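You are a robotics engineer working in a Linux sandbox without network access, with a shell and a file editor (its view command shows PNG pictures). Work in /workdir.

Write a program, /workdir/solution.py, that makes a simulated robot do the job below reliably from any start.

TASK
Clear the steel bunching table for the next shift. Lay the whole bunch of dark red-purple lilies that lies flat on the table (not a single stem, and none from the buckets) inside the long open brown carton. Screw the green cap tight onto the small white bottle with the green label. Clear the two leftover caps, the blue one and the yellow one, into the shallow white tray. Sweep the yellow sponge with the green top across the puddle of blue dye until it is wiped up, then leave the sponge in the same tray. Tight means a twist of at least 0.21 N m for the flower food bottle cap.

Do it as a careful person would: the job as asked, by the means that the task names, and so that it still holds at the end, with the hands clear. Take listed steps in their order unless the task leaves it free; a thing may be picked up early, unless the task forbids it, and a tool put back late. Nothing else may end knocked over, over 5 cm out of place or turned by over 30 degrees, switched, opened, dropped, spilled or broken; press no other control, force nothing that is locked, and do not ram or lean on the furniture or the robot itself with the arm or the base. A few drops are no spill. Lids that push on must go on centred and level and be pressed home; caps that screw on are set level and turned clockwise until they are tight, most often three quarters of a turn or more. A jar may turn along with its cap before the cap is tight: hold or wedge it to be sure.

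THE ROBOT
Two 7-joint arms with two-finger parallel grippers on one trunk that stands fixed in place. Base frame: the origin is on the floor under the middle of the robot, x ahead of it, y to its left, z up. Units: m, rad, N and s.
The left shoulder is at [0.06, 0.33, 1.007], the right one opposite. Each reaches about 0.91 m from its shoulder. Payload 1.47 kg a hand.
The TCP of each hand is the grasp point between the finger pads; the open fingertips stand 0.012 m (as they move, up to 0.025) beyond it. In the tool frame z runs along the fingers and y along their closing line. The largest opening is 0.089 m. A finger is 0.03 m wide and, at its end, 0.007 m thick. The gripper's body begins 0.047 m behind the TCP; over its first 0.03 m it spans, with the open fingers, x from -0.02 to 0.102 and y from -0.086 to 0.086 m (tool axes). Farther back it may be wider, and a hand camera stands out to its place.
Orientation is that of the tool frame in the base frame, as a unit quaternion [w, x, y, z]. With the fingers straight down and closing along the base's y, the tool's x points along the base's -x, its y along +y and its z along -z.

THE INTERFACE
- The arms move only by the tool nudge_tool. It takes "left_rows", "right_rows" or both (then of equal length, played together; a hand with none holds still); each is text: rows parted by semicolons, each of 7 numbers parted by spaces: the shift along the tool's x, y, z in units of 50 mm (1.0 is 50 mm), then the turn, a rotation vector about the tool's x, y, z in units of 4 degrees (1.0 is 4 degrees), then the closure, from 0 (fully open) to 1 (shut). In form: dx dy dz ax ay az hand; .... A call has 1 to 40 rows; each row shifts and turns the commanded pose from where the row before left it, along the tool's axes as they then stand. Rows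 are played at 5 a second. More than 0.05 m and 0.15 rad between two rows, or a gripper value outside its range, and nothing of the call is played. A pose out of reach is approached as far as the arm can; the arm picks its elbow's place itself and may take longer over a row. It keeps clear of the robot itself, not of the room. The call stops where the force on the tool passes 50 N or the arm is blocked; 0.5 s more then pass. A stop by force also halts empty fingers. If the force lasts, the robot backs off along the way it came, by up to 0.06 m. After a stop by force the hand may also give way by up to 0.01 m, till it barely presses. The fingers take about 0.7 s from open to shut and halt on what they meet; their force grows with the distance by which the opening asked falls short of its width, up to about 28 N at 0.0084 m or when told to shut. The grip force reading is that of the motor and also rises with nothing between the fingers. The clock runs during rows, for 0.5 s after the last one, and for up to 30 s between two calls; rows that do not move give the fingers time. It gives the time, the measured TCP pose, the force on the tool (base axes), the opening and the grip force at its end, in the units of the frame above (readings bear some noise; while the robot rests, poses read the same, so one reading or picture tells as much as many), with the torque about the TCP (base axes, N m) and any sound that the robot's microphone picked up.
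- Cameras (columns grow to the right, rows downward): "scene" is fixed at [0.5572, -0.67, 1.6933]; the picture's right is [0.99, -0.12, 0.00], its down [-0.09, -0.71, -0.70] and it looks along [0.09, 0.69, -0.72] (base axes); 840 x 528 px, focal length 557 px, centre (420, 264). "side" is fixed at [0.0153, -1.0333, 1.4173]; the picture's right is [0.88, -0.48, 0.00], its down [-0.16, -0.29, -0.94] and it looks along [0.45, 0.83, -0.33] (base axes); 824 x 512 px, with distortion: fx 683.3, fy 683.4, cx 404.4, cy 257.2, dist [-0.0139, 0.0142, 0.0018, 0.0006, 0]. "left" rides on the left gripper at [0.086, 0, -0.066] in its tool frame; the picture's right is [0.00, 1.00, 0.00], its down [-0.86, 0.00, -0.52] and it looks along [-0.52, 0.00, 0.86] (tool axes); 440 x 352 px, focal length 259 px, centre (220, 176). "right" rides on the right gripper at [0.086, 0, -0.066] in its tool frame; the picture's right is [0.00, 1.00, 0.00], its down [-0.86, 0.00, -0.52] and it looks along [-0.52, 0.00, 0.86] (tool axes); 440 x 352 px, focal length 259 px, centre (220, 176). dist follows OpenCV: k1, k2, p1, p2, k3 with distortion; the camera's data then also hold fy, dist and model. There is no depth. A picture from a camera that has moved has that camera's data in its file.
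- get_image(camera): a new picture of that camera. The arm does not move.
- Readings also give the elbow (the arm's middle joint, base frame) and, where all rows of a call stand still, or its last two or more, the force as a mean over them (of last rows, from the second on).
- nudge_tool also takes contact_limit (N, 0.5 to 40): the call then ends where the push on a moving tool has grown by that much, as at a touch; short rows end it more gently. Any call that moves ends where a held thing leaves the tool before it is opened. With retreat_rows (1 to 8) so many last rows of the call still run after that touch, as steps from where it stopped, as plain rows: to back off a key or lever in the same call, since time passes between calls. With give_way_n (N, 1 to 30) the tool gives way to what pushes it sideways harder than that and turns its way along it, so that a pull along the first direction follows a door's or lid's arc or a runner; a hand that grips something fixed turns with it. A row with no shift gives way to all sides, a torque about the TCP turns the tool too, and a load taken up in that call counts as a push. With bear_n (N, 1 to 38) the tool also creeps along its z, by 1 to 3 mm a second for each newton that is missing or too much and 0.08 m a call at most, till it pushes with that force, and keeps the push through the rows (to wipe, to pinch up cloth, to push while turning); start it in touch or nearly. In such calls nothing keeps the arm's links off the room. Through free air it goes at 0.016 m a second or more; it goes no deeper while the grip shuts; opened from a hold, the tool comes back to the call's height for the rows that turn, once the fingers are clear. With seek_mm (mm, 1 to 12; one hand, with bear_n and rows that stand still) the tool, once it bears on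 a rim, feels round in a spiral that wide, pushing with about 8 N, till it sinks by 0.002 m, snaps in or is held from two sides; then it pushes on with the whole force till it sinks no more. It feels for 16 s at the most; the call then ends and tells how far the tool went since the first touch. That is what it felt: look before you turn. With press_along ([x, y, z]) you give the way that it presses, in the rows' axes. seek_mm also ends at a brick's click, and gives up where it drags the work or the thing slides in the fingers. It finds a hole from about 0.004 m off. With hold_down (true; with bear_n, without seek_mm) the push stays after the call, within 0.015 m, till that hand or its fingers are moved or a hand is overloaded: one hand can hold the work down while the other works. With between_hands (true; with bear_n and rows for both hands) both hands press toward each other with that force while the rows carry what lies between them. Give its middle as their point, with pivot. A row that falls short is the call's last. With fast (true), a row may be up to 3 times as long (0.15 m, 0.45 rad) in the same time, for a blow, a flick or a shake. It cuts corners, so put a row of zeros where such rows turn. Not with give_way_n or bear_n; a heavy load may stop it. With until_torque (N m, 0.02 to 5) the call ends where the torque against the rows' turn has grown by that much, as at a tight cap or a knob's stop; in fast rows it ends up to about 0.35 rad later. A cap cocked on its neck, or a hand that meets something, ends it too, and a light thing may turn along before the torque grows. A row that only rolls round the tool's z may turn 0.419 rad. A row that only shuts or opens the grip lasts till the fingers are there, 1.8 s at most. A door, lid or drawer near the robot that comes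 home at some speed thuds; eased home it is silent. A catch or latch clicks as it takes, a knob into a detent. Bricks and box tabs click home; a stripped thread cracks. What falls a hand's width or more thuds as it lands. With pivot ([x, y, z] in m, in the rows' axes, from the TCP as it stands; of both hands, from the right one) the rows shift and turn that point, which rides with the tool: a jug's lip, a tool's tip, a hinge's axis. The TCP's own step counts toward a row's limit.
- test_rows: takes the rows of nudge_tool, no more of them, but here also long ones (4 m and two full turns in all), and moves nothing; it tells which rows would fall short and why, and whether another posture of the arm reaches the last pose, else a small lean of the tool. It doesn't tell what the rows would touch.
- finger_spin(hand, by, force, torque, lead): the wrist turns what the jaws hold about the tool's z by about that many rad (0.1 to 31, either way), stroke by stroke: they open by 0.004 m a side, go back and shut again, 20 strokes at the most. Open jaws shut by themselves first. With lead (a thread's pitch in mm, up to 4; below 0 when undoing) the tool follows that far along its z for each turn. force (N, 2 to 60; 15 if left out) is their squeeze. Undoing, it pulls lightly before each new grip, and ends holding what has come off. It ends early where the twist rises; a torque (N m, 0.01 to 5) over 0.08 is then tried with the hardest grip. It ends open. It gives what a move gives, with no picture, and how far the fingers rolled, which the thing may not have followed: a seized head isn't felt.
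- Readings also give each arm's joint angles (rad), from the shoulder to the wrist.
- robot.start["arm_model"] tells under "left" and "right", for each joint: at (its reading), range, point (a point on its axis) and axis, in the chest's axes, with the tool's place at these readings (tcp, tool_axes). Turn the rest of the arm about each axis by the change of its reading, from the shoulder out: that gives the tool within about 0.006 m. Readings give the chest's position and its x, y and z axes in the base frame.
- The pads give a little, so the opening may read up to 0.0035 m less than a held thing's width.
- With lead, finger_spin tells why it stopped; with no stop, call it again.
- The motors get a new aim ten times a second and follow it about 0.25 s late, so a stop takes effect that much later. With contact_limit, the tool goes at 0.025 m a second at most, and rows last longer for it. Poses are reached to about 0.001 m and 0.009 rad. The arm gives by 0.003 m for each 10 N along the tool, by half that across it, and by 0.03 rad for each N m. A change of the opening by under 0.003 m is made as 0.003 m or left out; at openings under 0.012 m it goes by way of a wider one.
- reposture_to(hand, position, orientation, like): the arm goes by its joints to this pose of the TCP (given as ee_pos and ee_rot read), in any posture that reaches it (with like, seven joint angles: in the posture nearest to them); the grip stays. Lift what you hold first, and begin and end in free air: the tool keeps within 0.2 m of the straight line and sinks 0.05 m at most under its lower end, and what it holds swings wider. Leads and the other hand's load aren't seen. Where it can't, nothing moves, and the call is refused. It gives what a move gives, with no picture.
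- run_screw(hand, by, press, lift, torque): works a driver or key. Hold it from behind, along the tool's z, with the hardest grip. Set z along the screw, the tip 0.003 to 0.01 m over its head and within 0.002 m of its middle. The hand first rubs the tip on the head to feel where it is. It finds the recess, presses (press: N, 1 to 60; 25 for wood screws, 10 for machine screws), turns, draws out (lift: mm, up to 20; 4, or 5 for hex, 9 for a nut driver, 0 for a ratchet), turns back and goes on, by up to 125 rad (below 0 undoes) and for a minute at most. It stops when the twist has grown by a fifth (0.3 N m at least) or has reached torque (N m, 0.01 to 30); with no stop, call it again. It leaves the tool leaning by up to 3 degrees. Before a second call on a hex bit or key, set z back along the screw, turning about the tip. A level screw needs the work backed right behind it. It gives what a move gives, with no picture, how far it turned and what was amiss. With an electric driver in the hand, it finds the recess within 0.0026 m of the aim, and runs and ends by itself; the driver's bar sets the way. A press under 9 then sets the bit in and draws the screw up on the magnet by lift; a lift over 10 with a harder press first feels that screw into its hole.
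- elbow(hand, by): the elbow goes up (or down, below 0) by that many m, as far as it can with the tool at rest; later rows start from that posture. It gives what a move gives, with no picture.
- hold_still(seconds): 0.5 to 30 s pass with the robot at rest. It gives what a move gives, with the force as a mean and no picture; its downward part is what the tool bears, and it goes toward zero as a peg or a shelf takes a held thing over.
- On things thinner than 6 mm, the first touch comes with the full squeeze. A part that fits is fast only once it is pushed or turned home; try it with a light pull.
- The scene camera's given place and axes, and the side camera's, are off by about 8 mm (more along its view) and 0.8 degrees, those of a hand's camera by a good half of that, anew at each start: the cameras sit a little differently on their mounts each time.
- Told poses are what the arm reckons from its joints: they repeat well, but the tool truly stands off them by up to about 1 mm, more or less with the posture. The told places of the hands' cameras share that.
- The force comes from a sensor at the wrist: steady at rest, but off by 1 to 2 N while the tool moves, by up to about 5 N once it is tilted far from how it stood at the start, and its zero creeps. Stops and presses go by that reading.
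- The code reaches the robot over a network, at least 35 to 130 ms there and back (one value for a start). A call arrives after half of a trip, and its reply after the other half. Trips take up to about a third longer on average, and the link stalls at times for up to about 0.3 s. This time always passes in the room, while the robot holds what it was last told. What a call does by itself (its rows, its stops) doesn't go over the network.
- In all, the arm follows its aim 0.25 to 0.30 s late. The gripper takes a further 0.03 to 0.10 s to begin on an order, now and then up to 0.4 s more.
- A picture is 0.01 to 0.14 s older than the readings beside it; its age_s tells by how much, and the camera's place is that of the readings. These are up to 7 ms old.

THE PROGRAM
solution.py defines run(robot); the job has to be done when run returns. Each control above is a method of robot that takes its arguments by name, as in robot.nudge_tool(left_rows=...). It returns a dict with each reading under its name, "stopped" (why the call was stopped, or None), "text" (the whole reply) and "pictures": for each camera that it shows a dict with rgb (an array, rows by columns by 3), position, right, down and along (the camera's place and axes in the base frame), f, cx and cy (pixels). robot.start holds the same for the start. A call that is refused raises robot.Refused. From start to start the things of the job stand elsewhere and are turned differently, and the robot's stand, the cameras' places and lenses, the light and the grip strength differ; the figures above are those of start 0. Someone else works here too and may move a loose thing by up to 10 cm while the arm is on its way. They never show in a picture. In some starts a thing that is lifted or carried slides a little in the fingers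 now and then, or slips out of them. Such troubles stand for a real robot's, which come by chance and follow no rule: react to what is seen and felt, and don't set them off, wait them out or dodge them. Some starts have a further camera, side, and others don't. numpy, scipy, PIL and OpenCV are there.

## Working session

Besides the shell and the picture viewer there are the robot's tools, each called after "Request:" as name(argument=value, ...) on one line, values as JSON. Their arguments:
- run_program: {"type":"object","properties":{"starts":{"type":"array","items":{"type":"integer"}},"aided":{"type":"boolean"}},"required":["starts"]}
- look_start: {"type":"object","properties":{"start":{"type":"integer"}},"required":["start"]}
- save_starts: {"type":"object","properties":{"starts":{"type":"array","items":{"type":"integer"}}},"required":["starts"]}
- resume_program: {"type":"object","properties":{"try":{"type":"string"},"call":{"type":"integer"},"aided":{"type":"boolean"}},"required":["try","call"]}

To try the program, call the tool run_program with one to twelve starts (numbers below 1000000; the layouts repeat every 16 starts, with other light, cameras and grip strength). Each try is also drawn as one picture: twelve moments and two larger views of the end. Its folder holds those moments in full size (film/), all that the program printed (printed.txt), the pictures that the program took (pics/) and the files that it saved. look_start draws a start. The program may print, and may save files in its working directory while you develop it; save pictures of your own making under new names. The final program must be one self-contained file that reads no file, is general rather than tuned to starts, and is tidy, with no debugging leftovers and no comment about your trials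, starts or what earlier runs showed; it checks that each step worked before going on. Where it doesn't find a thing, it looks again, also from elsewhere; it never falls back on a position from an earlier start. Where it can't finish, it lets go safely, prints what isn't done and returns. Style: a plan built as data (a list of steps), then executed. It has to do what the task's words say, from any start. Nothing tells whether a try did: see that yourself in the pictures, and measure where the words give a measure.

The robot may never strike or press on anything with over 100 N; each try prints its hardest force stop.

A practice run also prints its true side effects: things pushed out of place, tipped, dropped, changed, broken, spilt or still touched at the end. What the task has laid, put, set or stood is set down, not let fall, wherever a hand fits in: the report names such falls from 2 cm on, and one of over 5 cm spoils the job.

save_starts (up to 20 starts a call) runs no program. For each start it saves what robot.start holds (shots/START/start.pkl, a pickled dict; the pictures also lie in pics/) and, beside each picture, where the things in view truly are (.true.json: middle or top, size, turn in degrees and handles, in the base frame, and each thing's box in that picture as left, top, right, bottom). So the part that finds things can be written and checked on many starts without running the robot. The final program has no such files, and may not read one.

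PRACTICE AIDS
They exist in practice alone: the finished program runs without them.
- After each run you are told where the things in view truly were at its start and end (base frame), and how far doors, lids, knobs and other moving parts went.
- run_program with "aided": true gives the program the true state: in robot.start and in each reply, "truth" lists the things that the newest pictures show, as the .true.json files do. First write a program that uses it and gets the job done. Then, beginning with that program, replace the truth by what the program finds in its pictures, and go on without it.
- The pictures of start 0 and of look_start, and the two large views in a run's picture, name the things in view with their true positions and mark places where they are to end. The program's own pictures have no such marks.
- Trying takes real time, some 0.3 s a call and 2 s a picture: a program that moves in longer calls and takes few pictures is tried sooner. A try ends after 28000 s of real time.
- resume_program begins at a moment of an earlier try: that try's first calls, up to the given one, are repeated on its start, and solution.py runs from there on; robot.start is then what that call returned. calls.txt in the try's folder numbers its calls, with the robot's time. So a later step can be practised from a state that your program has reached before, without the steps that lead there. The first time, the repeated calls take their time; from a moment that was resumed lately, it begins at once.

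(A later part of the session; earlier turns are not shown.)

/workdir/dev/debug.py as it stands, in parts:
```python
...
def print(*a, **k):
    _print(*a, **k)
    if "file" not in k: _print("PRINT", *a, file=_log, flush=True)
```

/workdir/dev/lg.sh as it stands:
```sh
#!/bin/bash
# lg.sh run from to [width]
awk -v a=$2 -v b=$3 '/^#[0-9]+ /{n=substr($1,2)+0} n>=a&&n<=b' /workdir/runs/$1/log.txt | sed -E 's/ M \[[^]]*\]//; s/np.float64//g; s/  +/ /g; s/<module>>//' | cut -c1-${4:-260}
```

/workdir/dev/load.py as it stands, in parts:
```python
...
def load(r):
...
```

View /workdir/runs/010_start0/film.png

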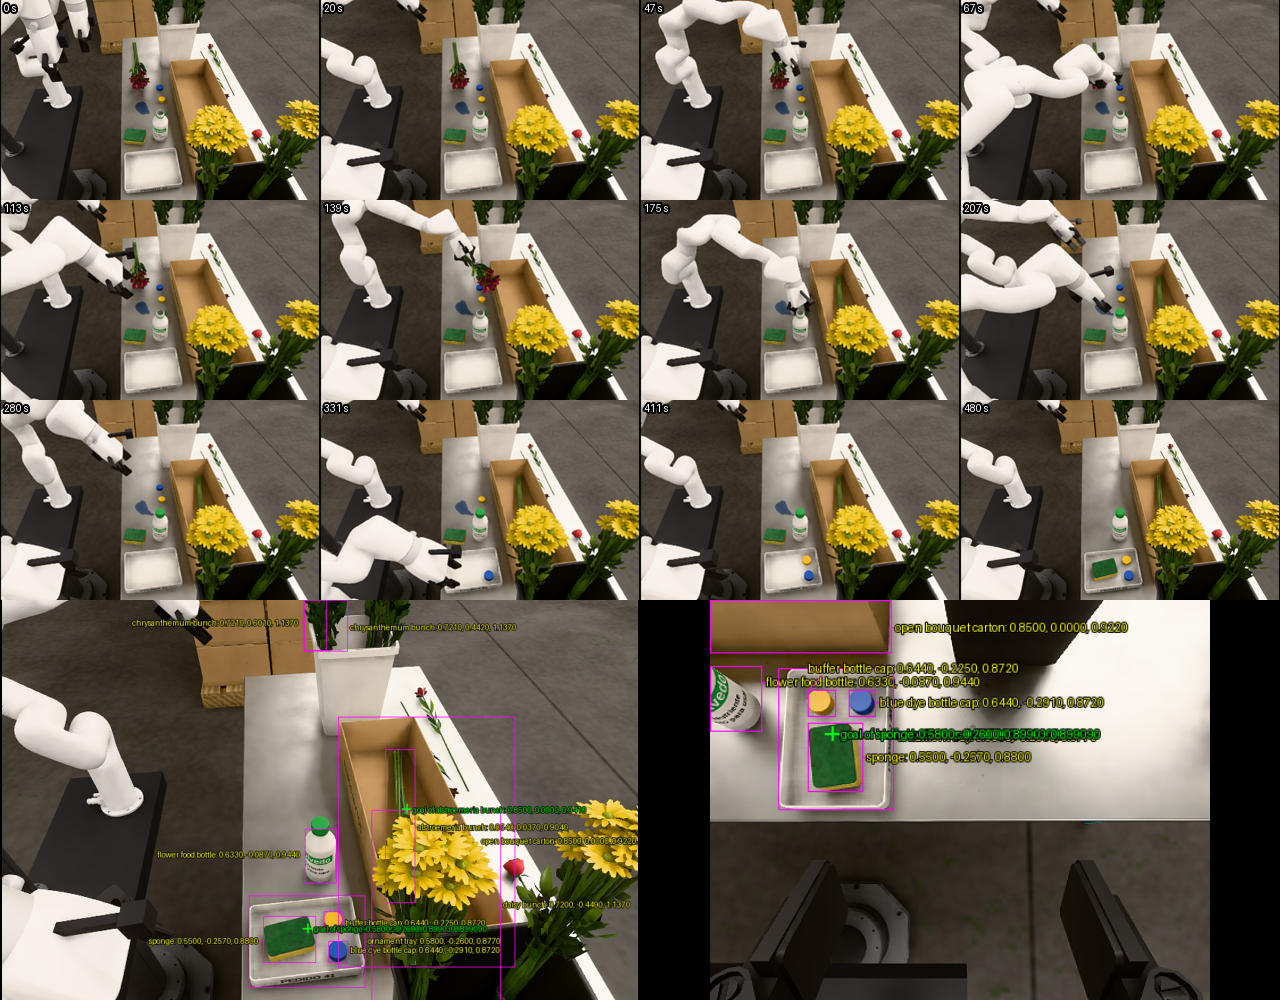

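```bash
cd /workdir && dev/lg.sh 010_start4 160 232 300
```

```text
#160 t320.6 cap_on_bottle>look_from>go>move right n4 p [ 0.608 -0.069 1.142 0.44 0.471 0.219] sl0.128 F [-0.5, -0.3, -0.6] w 0.0596 0.0 q [0.5, 0.1, -0.0, 1.7, -0.0, 0.9, 0.0] el [0.12, -0.3, 1.3] 
#161 LOOK right | flowtle [0.678, -0.038, 0.944] -76.0 | flowcap [0.678, -0.038, 1.024] 59.0 
===== screw the green cap tight True 320.6
===== put the blue cap in the tray
#162 t321.6 take_cap>take>locate>look_from>park>go right n1 {'hand': 'right', 'by': 0.2} p [ 0.608 -0.069 1.143 0.44 0.471 0.219] sl0.127 F [-0.4, 0.1, 0.1] w 0.0596 0.0 q [0.5, 0.1, -0.0, 1.7, -0.0, 0.9, 0.0] el [0.12, -0.3, 1.3] {'right hand out of reach, approached as far as the arm can': 'row 1'
#163 t323.9 look_from>park>go>move right n8 p [ 0.505 -0.26 1.178 0.226 0.566 0.119] sl0.229 F [-0.4, 0.2, 0.3] w 0.0596 0.2 q [0.3, -0.5, -0.1, 2.1, -0.1, 0.9, -0.0] el [-0.03, -0.37, 1.29] 
#164 t326.2 look_from>park>go>move right n8 p [ 0.399 -0.45 1.217 0.004 0.671 -0.003] sl0.256 F [-0.3, 0.3, 0.2] w 0.0596 0.0 q [0.1, -0.9, -0.3, 2.2, -0.2, 1.1, -0.2] el [-0.13, -0.37, 1.23] 
#165 t328.6 locate>look_from>go>move left n9 p [ 0.464 0.212 1.218 -0.002 0.662 0.001] sl0.228 F [-0.5, 0.1, 0.2] w 0.0888 0.1 q [-0.3, -0.7, 0.4, 2.1, 0.2, 1.0, 0.1] el [-0.08, 0.27, 1.26] 
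#166 t329.9 clear_cap>take_cap>take>locate>look_from>go left n1 {'hand': 'left', 'by': 0.2} p [ 0.463 0.212 1.218 -0.004 0.662 -0.003] sl0.228 F [-0.5, -0.2, -0.7] w 0.0888 0.0 q [0.3, -0.6, 0.1, 2.1, -0.2, 1.0, 0.4] el [-0.06, 0.36, 1.28] {'left hand out of reach, approached as far as the arm can':
#167 t332.0 locate>look_from>go>move left n8 p [ 0.521 -0.001 1.218 0.006 0.662 0.002] sl0.114 F [-0.5, -0.2, -0.4] w 0.0888 0.0 q [0.2, -0.0, 0.5, 1.6, -0.5, 1.1, 0.9] el [0.09, 0.3, 1.3] 
#168 LOOK left
 saw | yellow cap [0.7229 0.139 ] 0 | blue cap [0.723 0.2392] 0 | tray [ 0.628 -0.261] 0 | bottle [ 0.6791 -0.0394] 0 | sponge [ 0.5782 -0.0178] 78
#169 t336.2 take>park>go>move left n9 p [0.457 0.239 1.218 0.006 0.666 0. ] sl0.238 F [-0.4, -0.5, -0.1] w 0.0888 0.1 q [0.2, -0.7, 0.1, 2.2, -0.2, 1.0, 0.3] el [-0.08, 0.36, 1.27] 
#170 t338.4 take>park>go>move left n8 p [ 0.401 0.45 1.218 -0.008 0.662 -0.001] sl0.252 F [-0.3, -0.4, -0.5] w 0.0888 0.1 q [0.2, -0.9, -0.4, 2.2, -0.2, 1.1, -0.1] el [-0.13, 0.39, 1.23] 
#171 t341.1 take_cap>take>go>move right n10 p [ 0.509 -0.214 1.124 0.237 0.664 0.188] sl0.290 F [-0.4, 0.2, 0.5] w 0.0596 0.0 q [0.3, -0.5, -0.1, 2.4, -0.0, 0.6, 0.0] el [-0.04, -0.37, 1.29] 
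#172 t342.0 clear_cap>take_cap>take>go right n1 {'hand': 'right', 'by': 0.2} p [ 0.51 -0.215 1.124 0.236 0.663 0.19 ] sl0.290 F [-0.5, 0.0, 0.3] w 0.0596 0.0 q [0.3, -0.5, -0.1, 2.4, -0.0, 0.6, 0.0] el [-0.04, -0.37, 1.29] {'right hand out of reach, approached as far as the arm can': 'row 1'}
#173 t345.4 take_cap>take>go>move right n10 p [0.617 0.021 1.032 0.49 0.665 0.39 ] sl0.192 F [-0.3, 0.0, 0.2] w 0.0596 0.0 q [0.5, 0.2, 0.1, 2.0, -0.1, 0.2, 0.2] el [0.15, -0.28, 1.28] 
#174 t346.2 clear_cap>take_cap>take>go right n1 {'hand': 'right', 'by': 0.2} p [0.617 0.021 1.032 0.49 0.665 0.39 ] sl0.192 F [-0.3, 0.1, 0.3] w 0.0596 0.0 q [0.5, 0.2, 0.1, 2.0, -0.1, 0.2, 0.2] el [0.15, -0.28, 1.28] {'right hand out of reach, approached as far as the arm can': 'row 1'}
#175 t349.4 take_cap>take>go>move right n9 p [0.713 0.234 0.949 0.713 0.66 0.576] sl0.023 F [-0.4, 0.0, 0.2] w 0.0596 0.1 q [0.6, 1.0, 0.1, 0.9, -0.2, 0.3, 0.1] el [0.28, -0.16, 1.11] 
#176 LOOK right
 saw | blue cap [0.7203 0.2393] 0
#177 t352.4 clear_cap>take_cap>take right n3 {'contact_limit': 3} p [0.713 0.232 0.888 0.709 0.661 0.562] sl0.025 F [-0.3, 0.0, 0.5] w 0.0596 0.0 q [0.7, 1.1, 0.1, 0.9, -0.2, 0.2, 0.1] el [0.28, -0.15, 1.09] 
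#178 t355.1 clear_cap>take_cap>take>grip right n2 p [0.713 0.232 0.889 0.709 0.664 0.56 ] sl0.025 F [-0.1, -0.1, 1.6] w 0.0372 16.5 q [0.7, 1.1, 0.1, 0.9, -0.2, 0.2, 0.1] el [0.28, -0.15, 1.09] 
#179 t356.0 clear_cap>take_cap>take>move right n2 p [0.712 0.233 0.902 0.715 0.658 0.576] sl0.026 F [-0.3, 0.1, 0.2] w 0.0372 17.0 q [0.6, 1.1, 0.1, 1.0, -0.2, 0.2, 0.1] el [0.28, -0.15, 1.09] 
#180 t357.7 clear_cap>put_in_tray>go right n1 {'hand': 'right', 'by': 0.2} p [0.712 0.233 0.902 0.715 0.658 0.576] sl0.026 F [-0.2, 0.0, 0.1] w 0.0372 16.8 q [0.6, 1.1, 0.1, 1.0, -0.2, 0.2, 0.1] el [0.28, -0.15, 1.09] {'right hand out of reach, approached as far as the arm can': 'row 1'}
#181 t360.9 clear_cap>put_in_tray>go>move right n12 p [0.616 0.067 0.932 0.851 0.715 0.521] sl0.205 F [-0.2, 0.1, 0.3] w 0.0372 16.9 q [0.6, 0.4, -0.1, 2.0, -0.4, -0.2, 0.1] el [0.2, -0.23, 1.25] 
#182 t361.7 clear_cap>put_in_tray>go right n1 {'hand': 'right', 'by': 0.2} p [0.616 0.067 0.932 0.851 0.715 0.521] sl0.205 F [-0.2, 0.0, 0.1] w 0.0372 16.3 q [0.6, 0.4, -0.1, 2.0, -0.4, -0.2, 0.1] el [0.2, -0.23, 1.25] {'right hand out of reach, approached as far as the arm can': 'row 1'}
#183 t364.7 clear_cap>put_in_tray>go>move right n12 p [ 0.563 -0.129 0.936 0.871 0.798 0.52 ] sl0.349 F [-0.4, 0.1, 0.0] w 0.0372 16.2 q [0.3, 0.1, -0.2, 2.5, -0.8, -0.6, 0.1] el [0.15, -0.31, 1.29] 
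#184 t365.5 clear_cap>put_in_tray>go right n1 {'hand': 'right', 'by': 0.2} p [ 0.563 -0.128 0.936 0.871 0.796 0.519] sl0.349 F [-0.4, 0.1, 0.1] w 0.0372 16.9 q [0.3, 0.1, -0.2, 2.5, -0.8, -0.6, 0.1] el [0.15, -0.31, 1.29] {'right hand out of reach, approached as far as the arm can': 'row 1'}
#185 t369.3 clear_cap>put_in_tray>go>move right n11 p [ 0.684 -0.231 0.937 0.335 0.826 0.291] sl0.252 F [-0.4, 0.1, 0.2] w 0.0372 16.3 q [-0.2, 0.4, 0.1, 2.0, -1.3, -0.3, 1.0] el [0.21, -0.35, 1.26] 
#186 t371.6 clear_cap>put_in_tray>set_down>lower right n2 {'contact_limit': 4.0} p [ 0.685 -0.231 0.897 0.333 0.827 0.29 ] sl0.252 F [-0.5, 0.1, 0.4] w 0.0372 16.6 q [0.1, 0.4, -0.2, 2.1, -0.9, -0.4, 0.7] el [0.23, -0.32, 1.25] 
#187 t373.6 clear_cap>put_in_tray>set_down>lower right n10 {'contact_limit': 2.5} p [ 0.684 -0.231 0.893 0.335 0.826 0.291] sl0.253 F [-0.4, 0.0, 0.9] w 0.0372 16.7 q [0.1, 0.4, -0.2, 2.1, -0.9, -0.4, 0.7] el [0.23, -0.32, 1.25] STOP touch {'stopped in row 7 (right hand)': "the force on the tool cha
#188 t375.7 clear_cap>put_in_tray>set_down>let_go>grip right n2 p [ 0.685 -0.232 0.893 0.335 0.826 0.291] sl0.252 F [-0.4, 0.3, 0.2] w 0.0496 0.0 q [0.1, 0.4, -0.2, 2.1, -0.9, -0.4, 0.7] el [0.23, -0.32, 1.25] 
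#189 t377.1 clear_cap>put_in_tray>set_down>move right n3 p [ 0.685 -0.231 0.953 0.337 0.824 0.293] sl0.249 F [-0.7, 0.1, 0.3] w 0.0496 0.0 q [-0.1, 0.4, -0.0, 1.9, -1.8, -0.3, 1.5] el [0.21, -0.34, 1.26] 
#190 t379.4 look_from>park>go>move right n8 p [ 0.542 -0.342 1.085 0.164 0.745 0.139] sl0.315 F [-0.3, 0.3, 0.3] w 0.0496 0.0 q [0.3, -0.1, -0.4, 1.9, -2.8, -0.7, 2.6] el [0.08, -0.35, 1.3] 
#191 t381.6 look_from>park>go>move right n8 p [ 0.401 -0.45 1.216 0.004 0.662 0.01 ] sl0.253 F [-0.3, -0.1, 0.0] w 0.0496 0.0 q [-0.4, -0.3, -0.2, 1.6, -2.8, -1.2, 2.6] el [0.03, -0.33, 1.3] 
#192 t382.7 lies_in_tray>locate>look_from>go left n1 {'hand': 'left', 'by': 0.2} p [ 0.402 0.45 1.217 -0.008 0.662 0.001] sl0.253 F [-0.4, -0.2, -0.3] w 0.0888 0.2 q [-0.1, -0.8, -0.2, 2.2, 0.1, 1.1, -0.3] el [-0.12, 0.32, 1.25] {'left hand out of reach, approached as far as the arm can': 'row 1'}
#193 t385.1 locate>look_from>go>move left n9 p [ 0.465 0.212 1.219 -0.006 0.66 0.004] sl0.226 F [-0.5, 0.3, -0.4] w 0.0888 0.0 q [-0.1, -0.7, 0.3, 2.1, 0.1, 1.0, 0.2] el [-0.08, 0.29, 1.27] 
#194 t387.4 locate>look_from>go>move left n8 p [ 0.52 0. 1.22 0.004 0.662 -0.001] sl0.115 F [-0.4, 0.0, -0.3] w 0.0888 0.1 q [-0.4, -0.1, 1.1, 1.6, -0.4, 1.1, 0.8] el [0.07, 0.28, 1.3] 
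#195 LOOK left | bluecap [0.694, -0.228, 0.872] -112.0 
 saw | yellow cap [0.7228 0.1396] 0 | blue cap [ 0.6949 -0.2281] 0 | tray [ 0.631 -0.261] 0 | bottle [ 0.6792 -0.0389] 0 | sponge [ 0.5783 -0.0173] 78
===== put the blue cap in the tray True 387.4
===== put the yellow cap in the tray
#196 LOOK left
 saw | yellow cap [0.7227 0.1396] 0 | blue cap [ 0.6949 -0.2278] 0 | tray [ 0.631 -0.261] 0 | bottle [ 0.6791 -0.0389] 0 | sponge [ 0.5783 -0.0174] 78
#197 t391.2 clear_cap>take_cap>take>park>go left n1 {'hand': 'left', 'by': 0.2} p [0.52 0. 1.22 0.002 0.664 0.001] sl0.115 F [-0.3, -0.1, -0.6] w 0.0888 0.1 q [-0.4, -0.1, 1.1, 1.6, -0.4, 1.1, 0.8] el [0.07, 0.28, 1.3] {'left hand out of reach, approached as far as the arm can': 'row 1'}
#198 t393.8 take>park>go>move left n9 p [ 0.457 0.239 1.217 0.002 0.662 -0.005] sl0.238 F [-0.5, 0.0, -0.2] w 0.0888 0.1 q [-0.2, -0.7, 0.3, 2.2, 0.1, 1.0, 0.1] el [-0.09, 0.29, 1.26] 
#199 t395.9 take>park>go>move left n8 p [ 0.4 0.45 1.217 -0. 0.662 -0.006] sl0.253 F [-0.2, -0.5, -0.5] w 0.0888 0.1 q [-0.2, -0.8, -0.2, 2.2, 0.1, 1.1, -0.3] el [-0.12, 0.31, 1.25] 
#200 t396.9 clear_cap>take_cap>take>go right n1 {'hand': 'right', 'by': 0.2} p [ 0.401 -0.45 1.217 0.004 0.662 0.01 ] sl0.253 F [-0.5, 0.1, 0.3] w 0.0496 0.0 q [-0.4, -0.3, -0.2, 1.6, -2.8, -1.2, 2.6] el [0.03, -0.33, 1.3] {'right hand out of reach, approached as far as the arm can': 'row 1'}
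#201 t399.8 take_cap>take>go>move right n10 p [ 0.527 -0.214 1.155 0.25 0.627 0.171] sl0.246 F [-0.2, -0.3, 0.1] w 0.0577 0.1 q [-1.5, -0.1, 1.5, 1.5, -2.8, -1.0, 2.9] el [0.11, -0.29, 1.3] 
#202 t400.6 clear_cap>take_cap>take>go right n1 {'hand': 'right', 'by': 0.2} p [ 0.526 -0.214 1.155 0.252 0.626 0.174] sl0.246 F [-0.3, 0.0, 0.5] w 0.0577 0.0 q [-1.5, -0.1, 1.5, 1.5, -2.8, -1.0, 2.9] el [0.11, -0.29, 1.3] {'right hand out of reach, approached as far as the arm can': 'row 1'}
#203 t403.1 take_cap>take>go>move right n9 p [ 0.63 -0.016 1.101 0.45 0.595 0.304] sl0.149 F [-0.5, 0.1, 0.5] w 0.0577 0.1 q [-2.5, -1.0, 1.9, 0.4, -2.0, -1.3, 3.0] el [0.29, -0.21, 1.16] {'right hand out of reach, approached as far as the arm can': 'row 9 (row 9: the arm is stretched; short by 0.01
PRINT To put the yellow cap in the tray: the right hand did not get there: it fell short
#204 t404.5 free_hands>free_hand>let_go>grip right n2 p [ 0.63 -0.016 1.102 0.45 0.595 0.304] sl0.149 F [-0.4, 0.0, 0.4] w 0.0823 0.0 q [-2.4, -1.0, 1.9, 0.4, -2.0, -1.3, 2.9] el [0.28, -0.21, 1.16] 
#205 t405.4 free_hands>free_hand>park>go right n1 {'hand': 'right', 'by': 0.2} p [ 0.63 -0.016 1.102 0.45 0.595 0.304] sl0.149 F [-0.5, 0.0, 0.4] w 0.0823 0.0 q [-2.4, -1.0, 1.9, 0.4, -2.0, -1.3, 2.9] el [0.28, -0.21, 1.16] {'right hand out of reach, approached as far as the arm can': 'row 1'}
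#206 t408.0 free_hand>park>go>move right n10 p [ 0.509 -0.246 1.162 0.222 0.635 0.149] sl0.256 F [-0.4, 0.3, 0.5] w 0.0823 0.1 q [-1.4, -0.4, 1.1, 1.6, -2.5, -1.1, 2.6] el [0.1, -0.24, 1.29] 
#207 t409.0 free_hands>free_hand>park>go right n1 {'hand': 'right', 'by': 0.2} p [ 0.51 -0.245 1.162 0.214 0.634 0.144] sl0.255 F [-0.3, 0.0, 0.3] w 0.0823 0.0 q [-1.4, -0.3, 1.2, 1.6, -2.6, -1.1, 2.7] el [0.09, -0.25, 1.29] {'right hand out of reach, approached as far as the arm can': 'row 1'}
#208 t411.3 free_hand>park>go>move right n9 p [ 0.401 -0.45 1.218 0.002 0.662 -0.001] sl0.253 F [-0.7, 0.4, 0.2] w 0.0823 0.0 q [-1.3, -0.3, 0.5, 1.7, -2.5, -1.3, 2.3] el [0.07, -0.27, 1.3] 
#209 t416.6 free_hands>free_hand>park right n1 {'hand': 'right', 'position': [0.4009, -0.4499, 1.2178], 'orientation': [0.001, 0.946, 0.001, 0.325], 'like': [0.0, -0.8, 0.0, 2.2, 0.0, 1.1, 0.0]} p [ 0.401 -0.45 1.218 0.006 0.662 -0.002] sl0.253 F [-0.4, -0.1, 0.5] w 0.0823 0.0 q [-0.0, -0.8, -0.3, 2
#210 t417.5 free_hands>free_hand>let_go>grip left n2 p [ 0.4 0.45 1.217 0.002 0.662 -0.003] sl0.254 F [-0.7, -0.1, -0.5] w 0.0888 0.0 q [-0.2, -0.8, -0.2, 2.2, 0.1, 1.1, -0.3] el [-0.12, 0.31, 1.25] 
#211 t418.7 free_hands>free_hand>let_go>grip right n2 p [ 0.401 -0.45 1.218 0.004 0.662 -0.003] sl0.253 F [-0.5, 0.1, 0.6] w 0.0885 0.1 q [-0.0, -0.8, -0.3, 2.2, -0.0, 1.1, -0.3] el [-0.12, -0.34, 1.24] 
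#212 t421.2 locate>look_from>go>move left n9 p [0.464 0.212 1.217 0.002 0.664 0.003] sl0.229 F [-0.4, -0.5, -0.3] w 0.0888 0.0 q [-0.1, -0.7, 0.4, 2.1, 0.1, 1.0, 0.2] el [-0.08, 0.29, 1.27] 
#213 t424.2 locate>look_from>go>move left n8 p [ 0.519 0.001 1.218 0. 0.662 -0.002] sl0.117 F [-0.6, -0.2, -0.4] w 0.0888 0.1 q [-0.4, -0.1, 1.1, 1.6, -0.4, 1.1, 0.8] el [0.07, 0.28, 1.3] 
#214 LOOK left
 saw | yellow cap [0.7227 0.1394] 0 | blue cap [ 0.6949 -0.2282] 0 | tray [ 0.631 -0.261] 0 | bottle [ 0.6791 -0.0391] 0 | sponge [ 0.5783 -0.0176] 78
#215 t426.7 clear_cap>take_cap>take>park>go left n1 {'hand': 'left', 'by': 0.2} p [ 0.519 0.001 1.218 -0. 0.662 -0.002] sl0.117 F [-0.6, -0.3, -0.4] w 0.0888 0.0 q [-0.4, -0.1, 1.1, 1.6, -0.4, 1.1, 0.8] el [0.07, 0.28, 1.3] {'left hand out of reach, approached as far as the arm can': 'row 1'}
#216 t429.8 take>park>go>move left n9 p [0.457 0.238 1.218 0.002 0.664 0.001] sl0.237 F [-0.7, 0.2, -0.2] w 0.0888 0.2 q [-0.1, -0.7, 0.3, 2.2, 0.1, 1.0, 0.1] el [-0.09, 0.29, 1.26] 
#217 t432.0 take>park>go>move left n8 p [ 0.4 0.45 1.218 -0. 0.664 0. ] sl0.254 F [-0.3, 0.0, -0.3] w 0.0888 0.0 q [-0.2, -0.8, -0.2, 2.2, 0.1, 1.1, -0.3] el [-0.12, 0.31, 1.24] 
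#218 t434.7 take_cap>take>go>move right n10 p [ 0.526 -0.212 1.156 0.245 0.626 0.165] sl0.245 F [-0.6, 0.2, 0.2] w 0.0585 0.1 q [0.2, -0.4, 0.1, 2.2, 0.1, 0.7, -0.0] el [-0.02, -0.34, 1.29] 
#219 t437.2 take_cap>take>go>move right n9 p [0.638 0. 1.1 0.472 0.59 0.318] sl0.136 F [-0.4, -0.1, 0.4] w 0.0585 0.1 q [0.3, 0.2, 0.2, 1.7, -0.1, 0.6, 0.1] el [0.16, -0.29, 1.29] 
#220 t438.1 clear_cap>take_cap>take>go right n1 {'hand': 'right', 'by': 0.2} p [0.638 0. 1.1 0.472 0.592 0.319] sl0.137 F [-0.3, -0.1, 0.7] w 0.0585 0.0 q [0.3, 0.2, 0.2, 1.7, -0.1, 0.6, 0.1] el [0.16, -0.29, 1.29] {'right hand out of reach, approached as far as the arm can': 'row 1'}
#221 t440.4 take_cap>take>go>move right n9 p [0.716 0.135 0.952 0.621 0.573 0.407] sl0.057 F [-0.4, 0.1, 1.3] w 0.0585 0.2 q [0.5, 0.8, 0.2, 1.2, -0.3, 0.4, 0.2] el [0.27, -0.21, 1.17] 
#222 LOOK right
 saw | yellow cap [0.7207 0.1389] 0
#223 t443.6 clear_cap>take_cap>take right n3 {'contact_limit': 3} p [0.714 0.134 0.887 0.62 0.566 0.4 ] sl0.063 F [-0.1, 0.0, 0.6] w 0.0585 0.1 q [0.5, 0.9, 0.2, 1.3, -0.3, 0.3, 0.2] el [0.28, -0.2, 1.15] 
#224 t445.5 clear_cap>take_cap>take>grip right n2 p [0.714 0.134 0.888 0.612 0.571 0.403] sl0.063 F [-1.0, -0.2, 3.2] w 0.0372 16.9 q [0.5, 0.9, 0.2, 1.3, -0.3, 0.3, 0.2] el [0.28, -0.2, 1.15] 
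#225 t446.4 clear_cap>take_cap>take>move right n2 p [0.714 0.134 0.903 0.619 0.567 0.404] sl0.063 F [-0.3, -0.1, 0.5] w 0.0372 16.2 q [0.5, 0.9, 0.2, 1.3, -0.3, 0.3, 0.2] el [0.28, -0.2, 1.16] 
PRINT To put the yellow cap in the tray: there is no clear way for the right hand
#226 t455.2 free_hands>free_hand>go right n1 {'hand': 'right', 'by': 0.2} p [0.714 0.134 0.903 0.621 0.569 0.405] sl0.063 F [-0.4, 0.1, 0.5] w 0.0372 16.5 q [0.5, 0.9, 0.2, 1.3, -0.3, 0.3, 0.2] el [0.28, -0.2, 1.16] {'right hand out of reach, approached as far as the arm can': 'row 1'}
#227 t455.9 free_hands>free_hand>go>move right n1 p [0.714 0.134 0.918 0.611 0.569 0.4 ] sl0.061 F [-0.4, 0.3, 0.1] w 0.0372 16.7 q [0.5, 0.8, 0.2, 1.3, -0.3, 0.4, 0.2] el [0.28, -0.2, 1.16] 
#228 t457.5 free_hands>free_hand>set_down>lower right n1 {'contact_limit': 4.0} p [0.714 0.134 0.893 0.611 0.569 0.4 ] sl0.063 F [-0.3, 0.0, 0.8] w 0.0372 16.5 q [0.5, 0.9, 0.2, 1.3, -0.3, 0.3, 0.2] el [0.28, -0.2, 1.16] 
#229 t459.7 free_hands>free_hand>set_down>lower right n9 {'contact_limit': 2.5} p [0.714 0.134 0.888 0.612 0.569 0.4 ] sl0.063 F [0.1, 0.2, 1.4] w 0.0372 16.9 q [0.5, 0.9, 0.2, 1.3, -0.3, 0.3, 0.2] el [0.28, -0.2, 1.15] STOP touch {'stopped in row 8 (right hand)': "the force on the tool changed by a
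#230 t461.1 free_hands>free_hand>set_down>let_go>grip right n2 p [0.714 0.134 0.888 0.611 0.569 0.4 ] sl0.063 F [-0.3, 0.0, 0.7] w 0.0624 0.1 q [0.5, 0.9, 0.2, 1.3, -0.3, 0.3, 0.2] el [0.28, -0.2, 1.15] 
#231 t462.0 free_hands>free_hand>set_down>move right n2 p [0.713 0.134 0.948 0.611 0.57 0.398] sl0.059 F [-0.4, 0.1, 0.4] w 0.0624 0.0 q [0.5, 0.8, 0.2, 1.3, -0.3, 0.4, 0.2] el [0.27, -0.21, 1.18] 
#232 t463.1 free_hands>free_hand>park>go right n1 {'hand': 'right', 'by': 0.2} p [0.713 0.134 0.948 0.612 0.569 0.4 ] sl0.059 F [-0.4, 0.1, 0.5] w 0.0624 0.1 q [0.5, 0.8, 0.2, 1.2, -0.3, 0.4, 0.2] el [0.27, -0.21, 1.17] {'right hand out of reach, approached as far as the arm can': 'row 1'}
```

```bash
cd /workdir && cat dev/kin.py dev/ed.py dev/rl.py; ls shots/0 shots/0/pics; python3 -c "
import json;d=json.load(open('shots/0/pics/000_scene.true.json'));print(type(d));[print(t) for t in (d if isinstance(d,list) else d.values())]" | cut -c1-420; grep -n "torque" runs/010_start*/log.txt | sed -E 's/.*STOP//' | cut -c1-420
```

```text
import sys; sys.path.insert(0,'dev')
from base0 import *
D=pickle.load(open('shots/0/start.pkl','rb'))
def fk(h,q):
    m=D['arm_model'][h]; R=np.eye(3); t=np.array([0,0,1.007]); P=[];A=[]
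    for i in range(7):
        p=np.array(m['point'][i]); a=np.array(m['axis'][i]); P.append(R@p+t); A.append(R@a)
        Ri=rotv(a/np.linalg.norm(a)*(q[i]-m['at'][i])); t=t+R@(p-Ri@p); R=R@Ri
    return R@m['tcp']+t,R@np.array(m['tool_axes']).T,np.array(P),np.array(A)
def ik(h,q,p,R,n=30):
    q=np.array(q,float); rg=np.array(D['arm_model'][h]['range'])
    for i in range(n):
        t,Rt,P,A=fk(h,q); e=np.r_[p-t,0.3*logr(R@Rt.T)]
        if np.linalg.norm(e)<1e-4: break
        J=np.r_[np.cross(A,t-P).T,0.3*A.T]; dq=J.T@np.linalg.solve(J@J.T+1e-4*np.eye(6),e)
        q=np.clip(q+dq*min(1,.3/abs(dq).max()),rg[:,0],rg[:,1])
    return q,np.linalg.norm(e)
def tip(w): return -0.030+np.sqrt(0.055**2-(w/2-0.009)**2)
def balls(w):
    t=tip(w);B=[]
    for s in(-1,1):
        y=w/2
        B+=[(x,s*(y+.004),t-.004,.004) for x in(-.012,0,.012)]+[(x,s*(y+.005),t-.02,.005) for x in(-.011,0,.011)]+[(x,s*(y+.008),t-.036,.008) for x in(-.008,.008)]
        B+=[(0,s*(y+.014),t-.05,.015),(0,s*(y+.026),t-.061,.015),(0,s*(y+.061)/2,(t-.152)/2,.016),(0,s*.028,-.067,.022),(0,s*.025,-.09,.028),(0,s*.018,-.115,.033),(0,s*.008,-.14,.038),(0,s*.012,-.165,.038),(-.042,s*.008,-.095,.016),(-.042,s*.008,-.11,.016)]
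    B+=[(0,0,-.067,.022),(0,0,-.2,.04),(0,0,-.24,.045),(.092,0,-.076,.019),(.07,0,-.098,.012),(.05,0,-.117,.012)]
    return np.array(B)
def stretch(S,p,z):
    d=p-0.247*z-S; a=d@z; return np.hypot(a,np.linalg.norm(d-a*z)-0.076)
def sdbox(P,c,h):
    q=abs(P-c)-h; return np.linalg.norm(np.maximum(q,0),axis=-1)+np.minimum(q.max(-1),0)
def sub(p,a,b,new):
    s=open(p).read(); i=s.index(a); j=s.index(b,i) if b else len(s); open(p,'w').write(s[:i]+new+s[j:])
def rep(p,a,b):
    s=open(p).read(); assert a in s,(p,a); open(p,'w').write(s.replace(a,b))
H,V,M,J,B,C,W,P=['/workdir/src/'+n+'.py' for n in '10_head 30_vision 40_motion 50_job 60_bunch 70_caps 80_wipe 90_plan'.split()]
"""load views of a run: V=views(run) -> dict n->View (with .meta)"""
import sys,glob,pickle,time,os
exec("".join(open(f).read() for f in sorted(glob.glob('/workdir/src/*.py'))))
np.set_printoptions(precision=4,suppress=True,linewidth=200)
def views(run):
    P=pickle.load(open(run+'/views.pkl','rb')); F=[f for f in sorted(glob.glob(run+'/pics/*.png')) if not os.path.basename(f).startswith('000')]
    out={}
    for p,f in zip(P,F):
        v=View(p['side'],{**p['picture'],'rgb':cv2.imread(f)[...,::-1]},p['fingers'],p['mount']); v.meta=p; v.file=f; out[p['n']]=v
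    return out
def sheet(ims,cols,path='/workdir/out/m.png',scale=1,labels=None):
    ims=[cv2.resize(np.ascontiguousarray(i.clip(0,255).astype(np.uint8)),None,fx=scale,fy=scale,interpolation=cv2.INTER_AREA if scale<1 else cv2.INTER_CUBIC) for i in ims]
    for i,l in zip(ims,labels or []): cv2.putText(i,str(l),(3,14),0,.45,(255,0,0),1)
    ims+= [ims[0]*0]*(-len(ims)%cols)
    cv2.imwrite(path,np.vstack([np.hstack(ims[i:i+cols]) for i in range(0,len(ims),cols)])[...,::-1])
if __name__=='__main__' and len(sys.argv)>2:
    V=views(glob.glob('/workdir/runs/'+sys.argv[1])[0]); ns=[int(a) for a in sys.argv[2:]]
    sheet([V[n].rgb for n in ns],min(3,len(ns)),labels=ns)
shots/0:
pics
start.pkl

shots/0/pics:
000_left.json
000_left.png
000_left.true.json
000_right.json
000_right.png
000_right.true.json
000_scene.json
000_scene.png
000_scene.true.json
000_side.json
000_side.png
000_side.true.json
<class 'dict'>
0.0
[{'name': 'alstroemeria bunch', 'centre': [0.549, 0.473, 0.9], 'size': [0.545, 0.116, 0.116], 'yaw': -88.0, 'tilt': 6, 'foot_top_z': [0.816, 0.985], 'box': [337, 110, 393, 236]}, {'name': 'open bouquet carton', 'centre': [0.85, 0.0, 0.922], 'size': [0.66, 0.22, 0.125], 'yaw': -90.0, 'tilt': 0, 'foot_top_z': [0.86, 0.985], 'box': [444, 154, 677, 484]}, {'name': 'flower food bottle', 'centre': [0.634, -0.089, 0.944], '
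 the twist at the wrist rose to the torque asked for {'fingers rolled': 4.346, 'strokes': 4}
 the twist at the wrist rose to the torque asked for {'fingers rolled': 4.328, 'strokes': 4}
 the twist at the wrist rose to the torque asked for {'fingers rolled': 4.485, 'strokes': 4}
 the twist at the wrist rose to the torque asked for {'fingers rolled': 4.346, 'strokes': 4}
```

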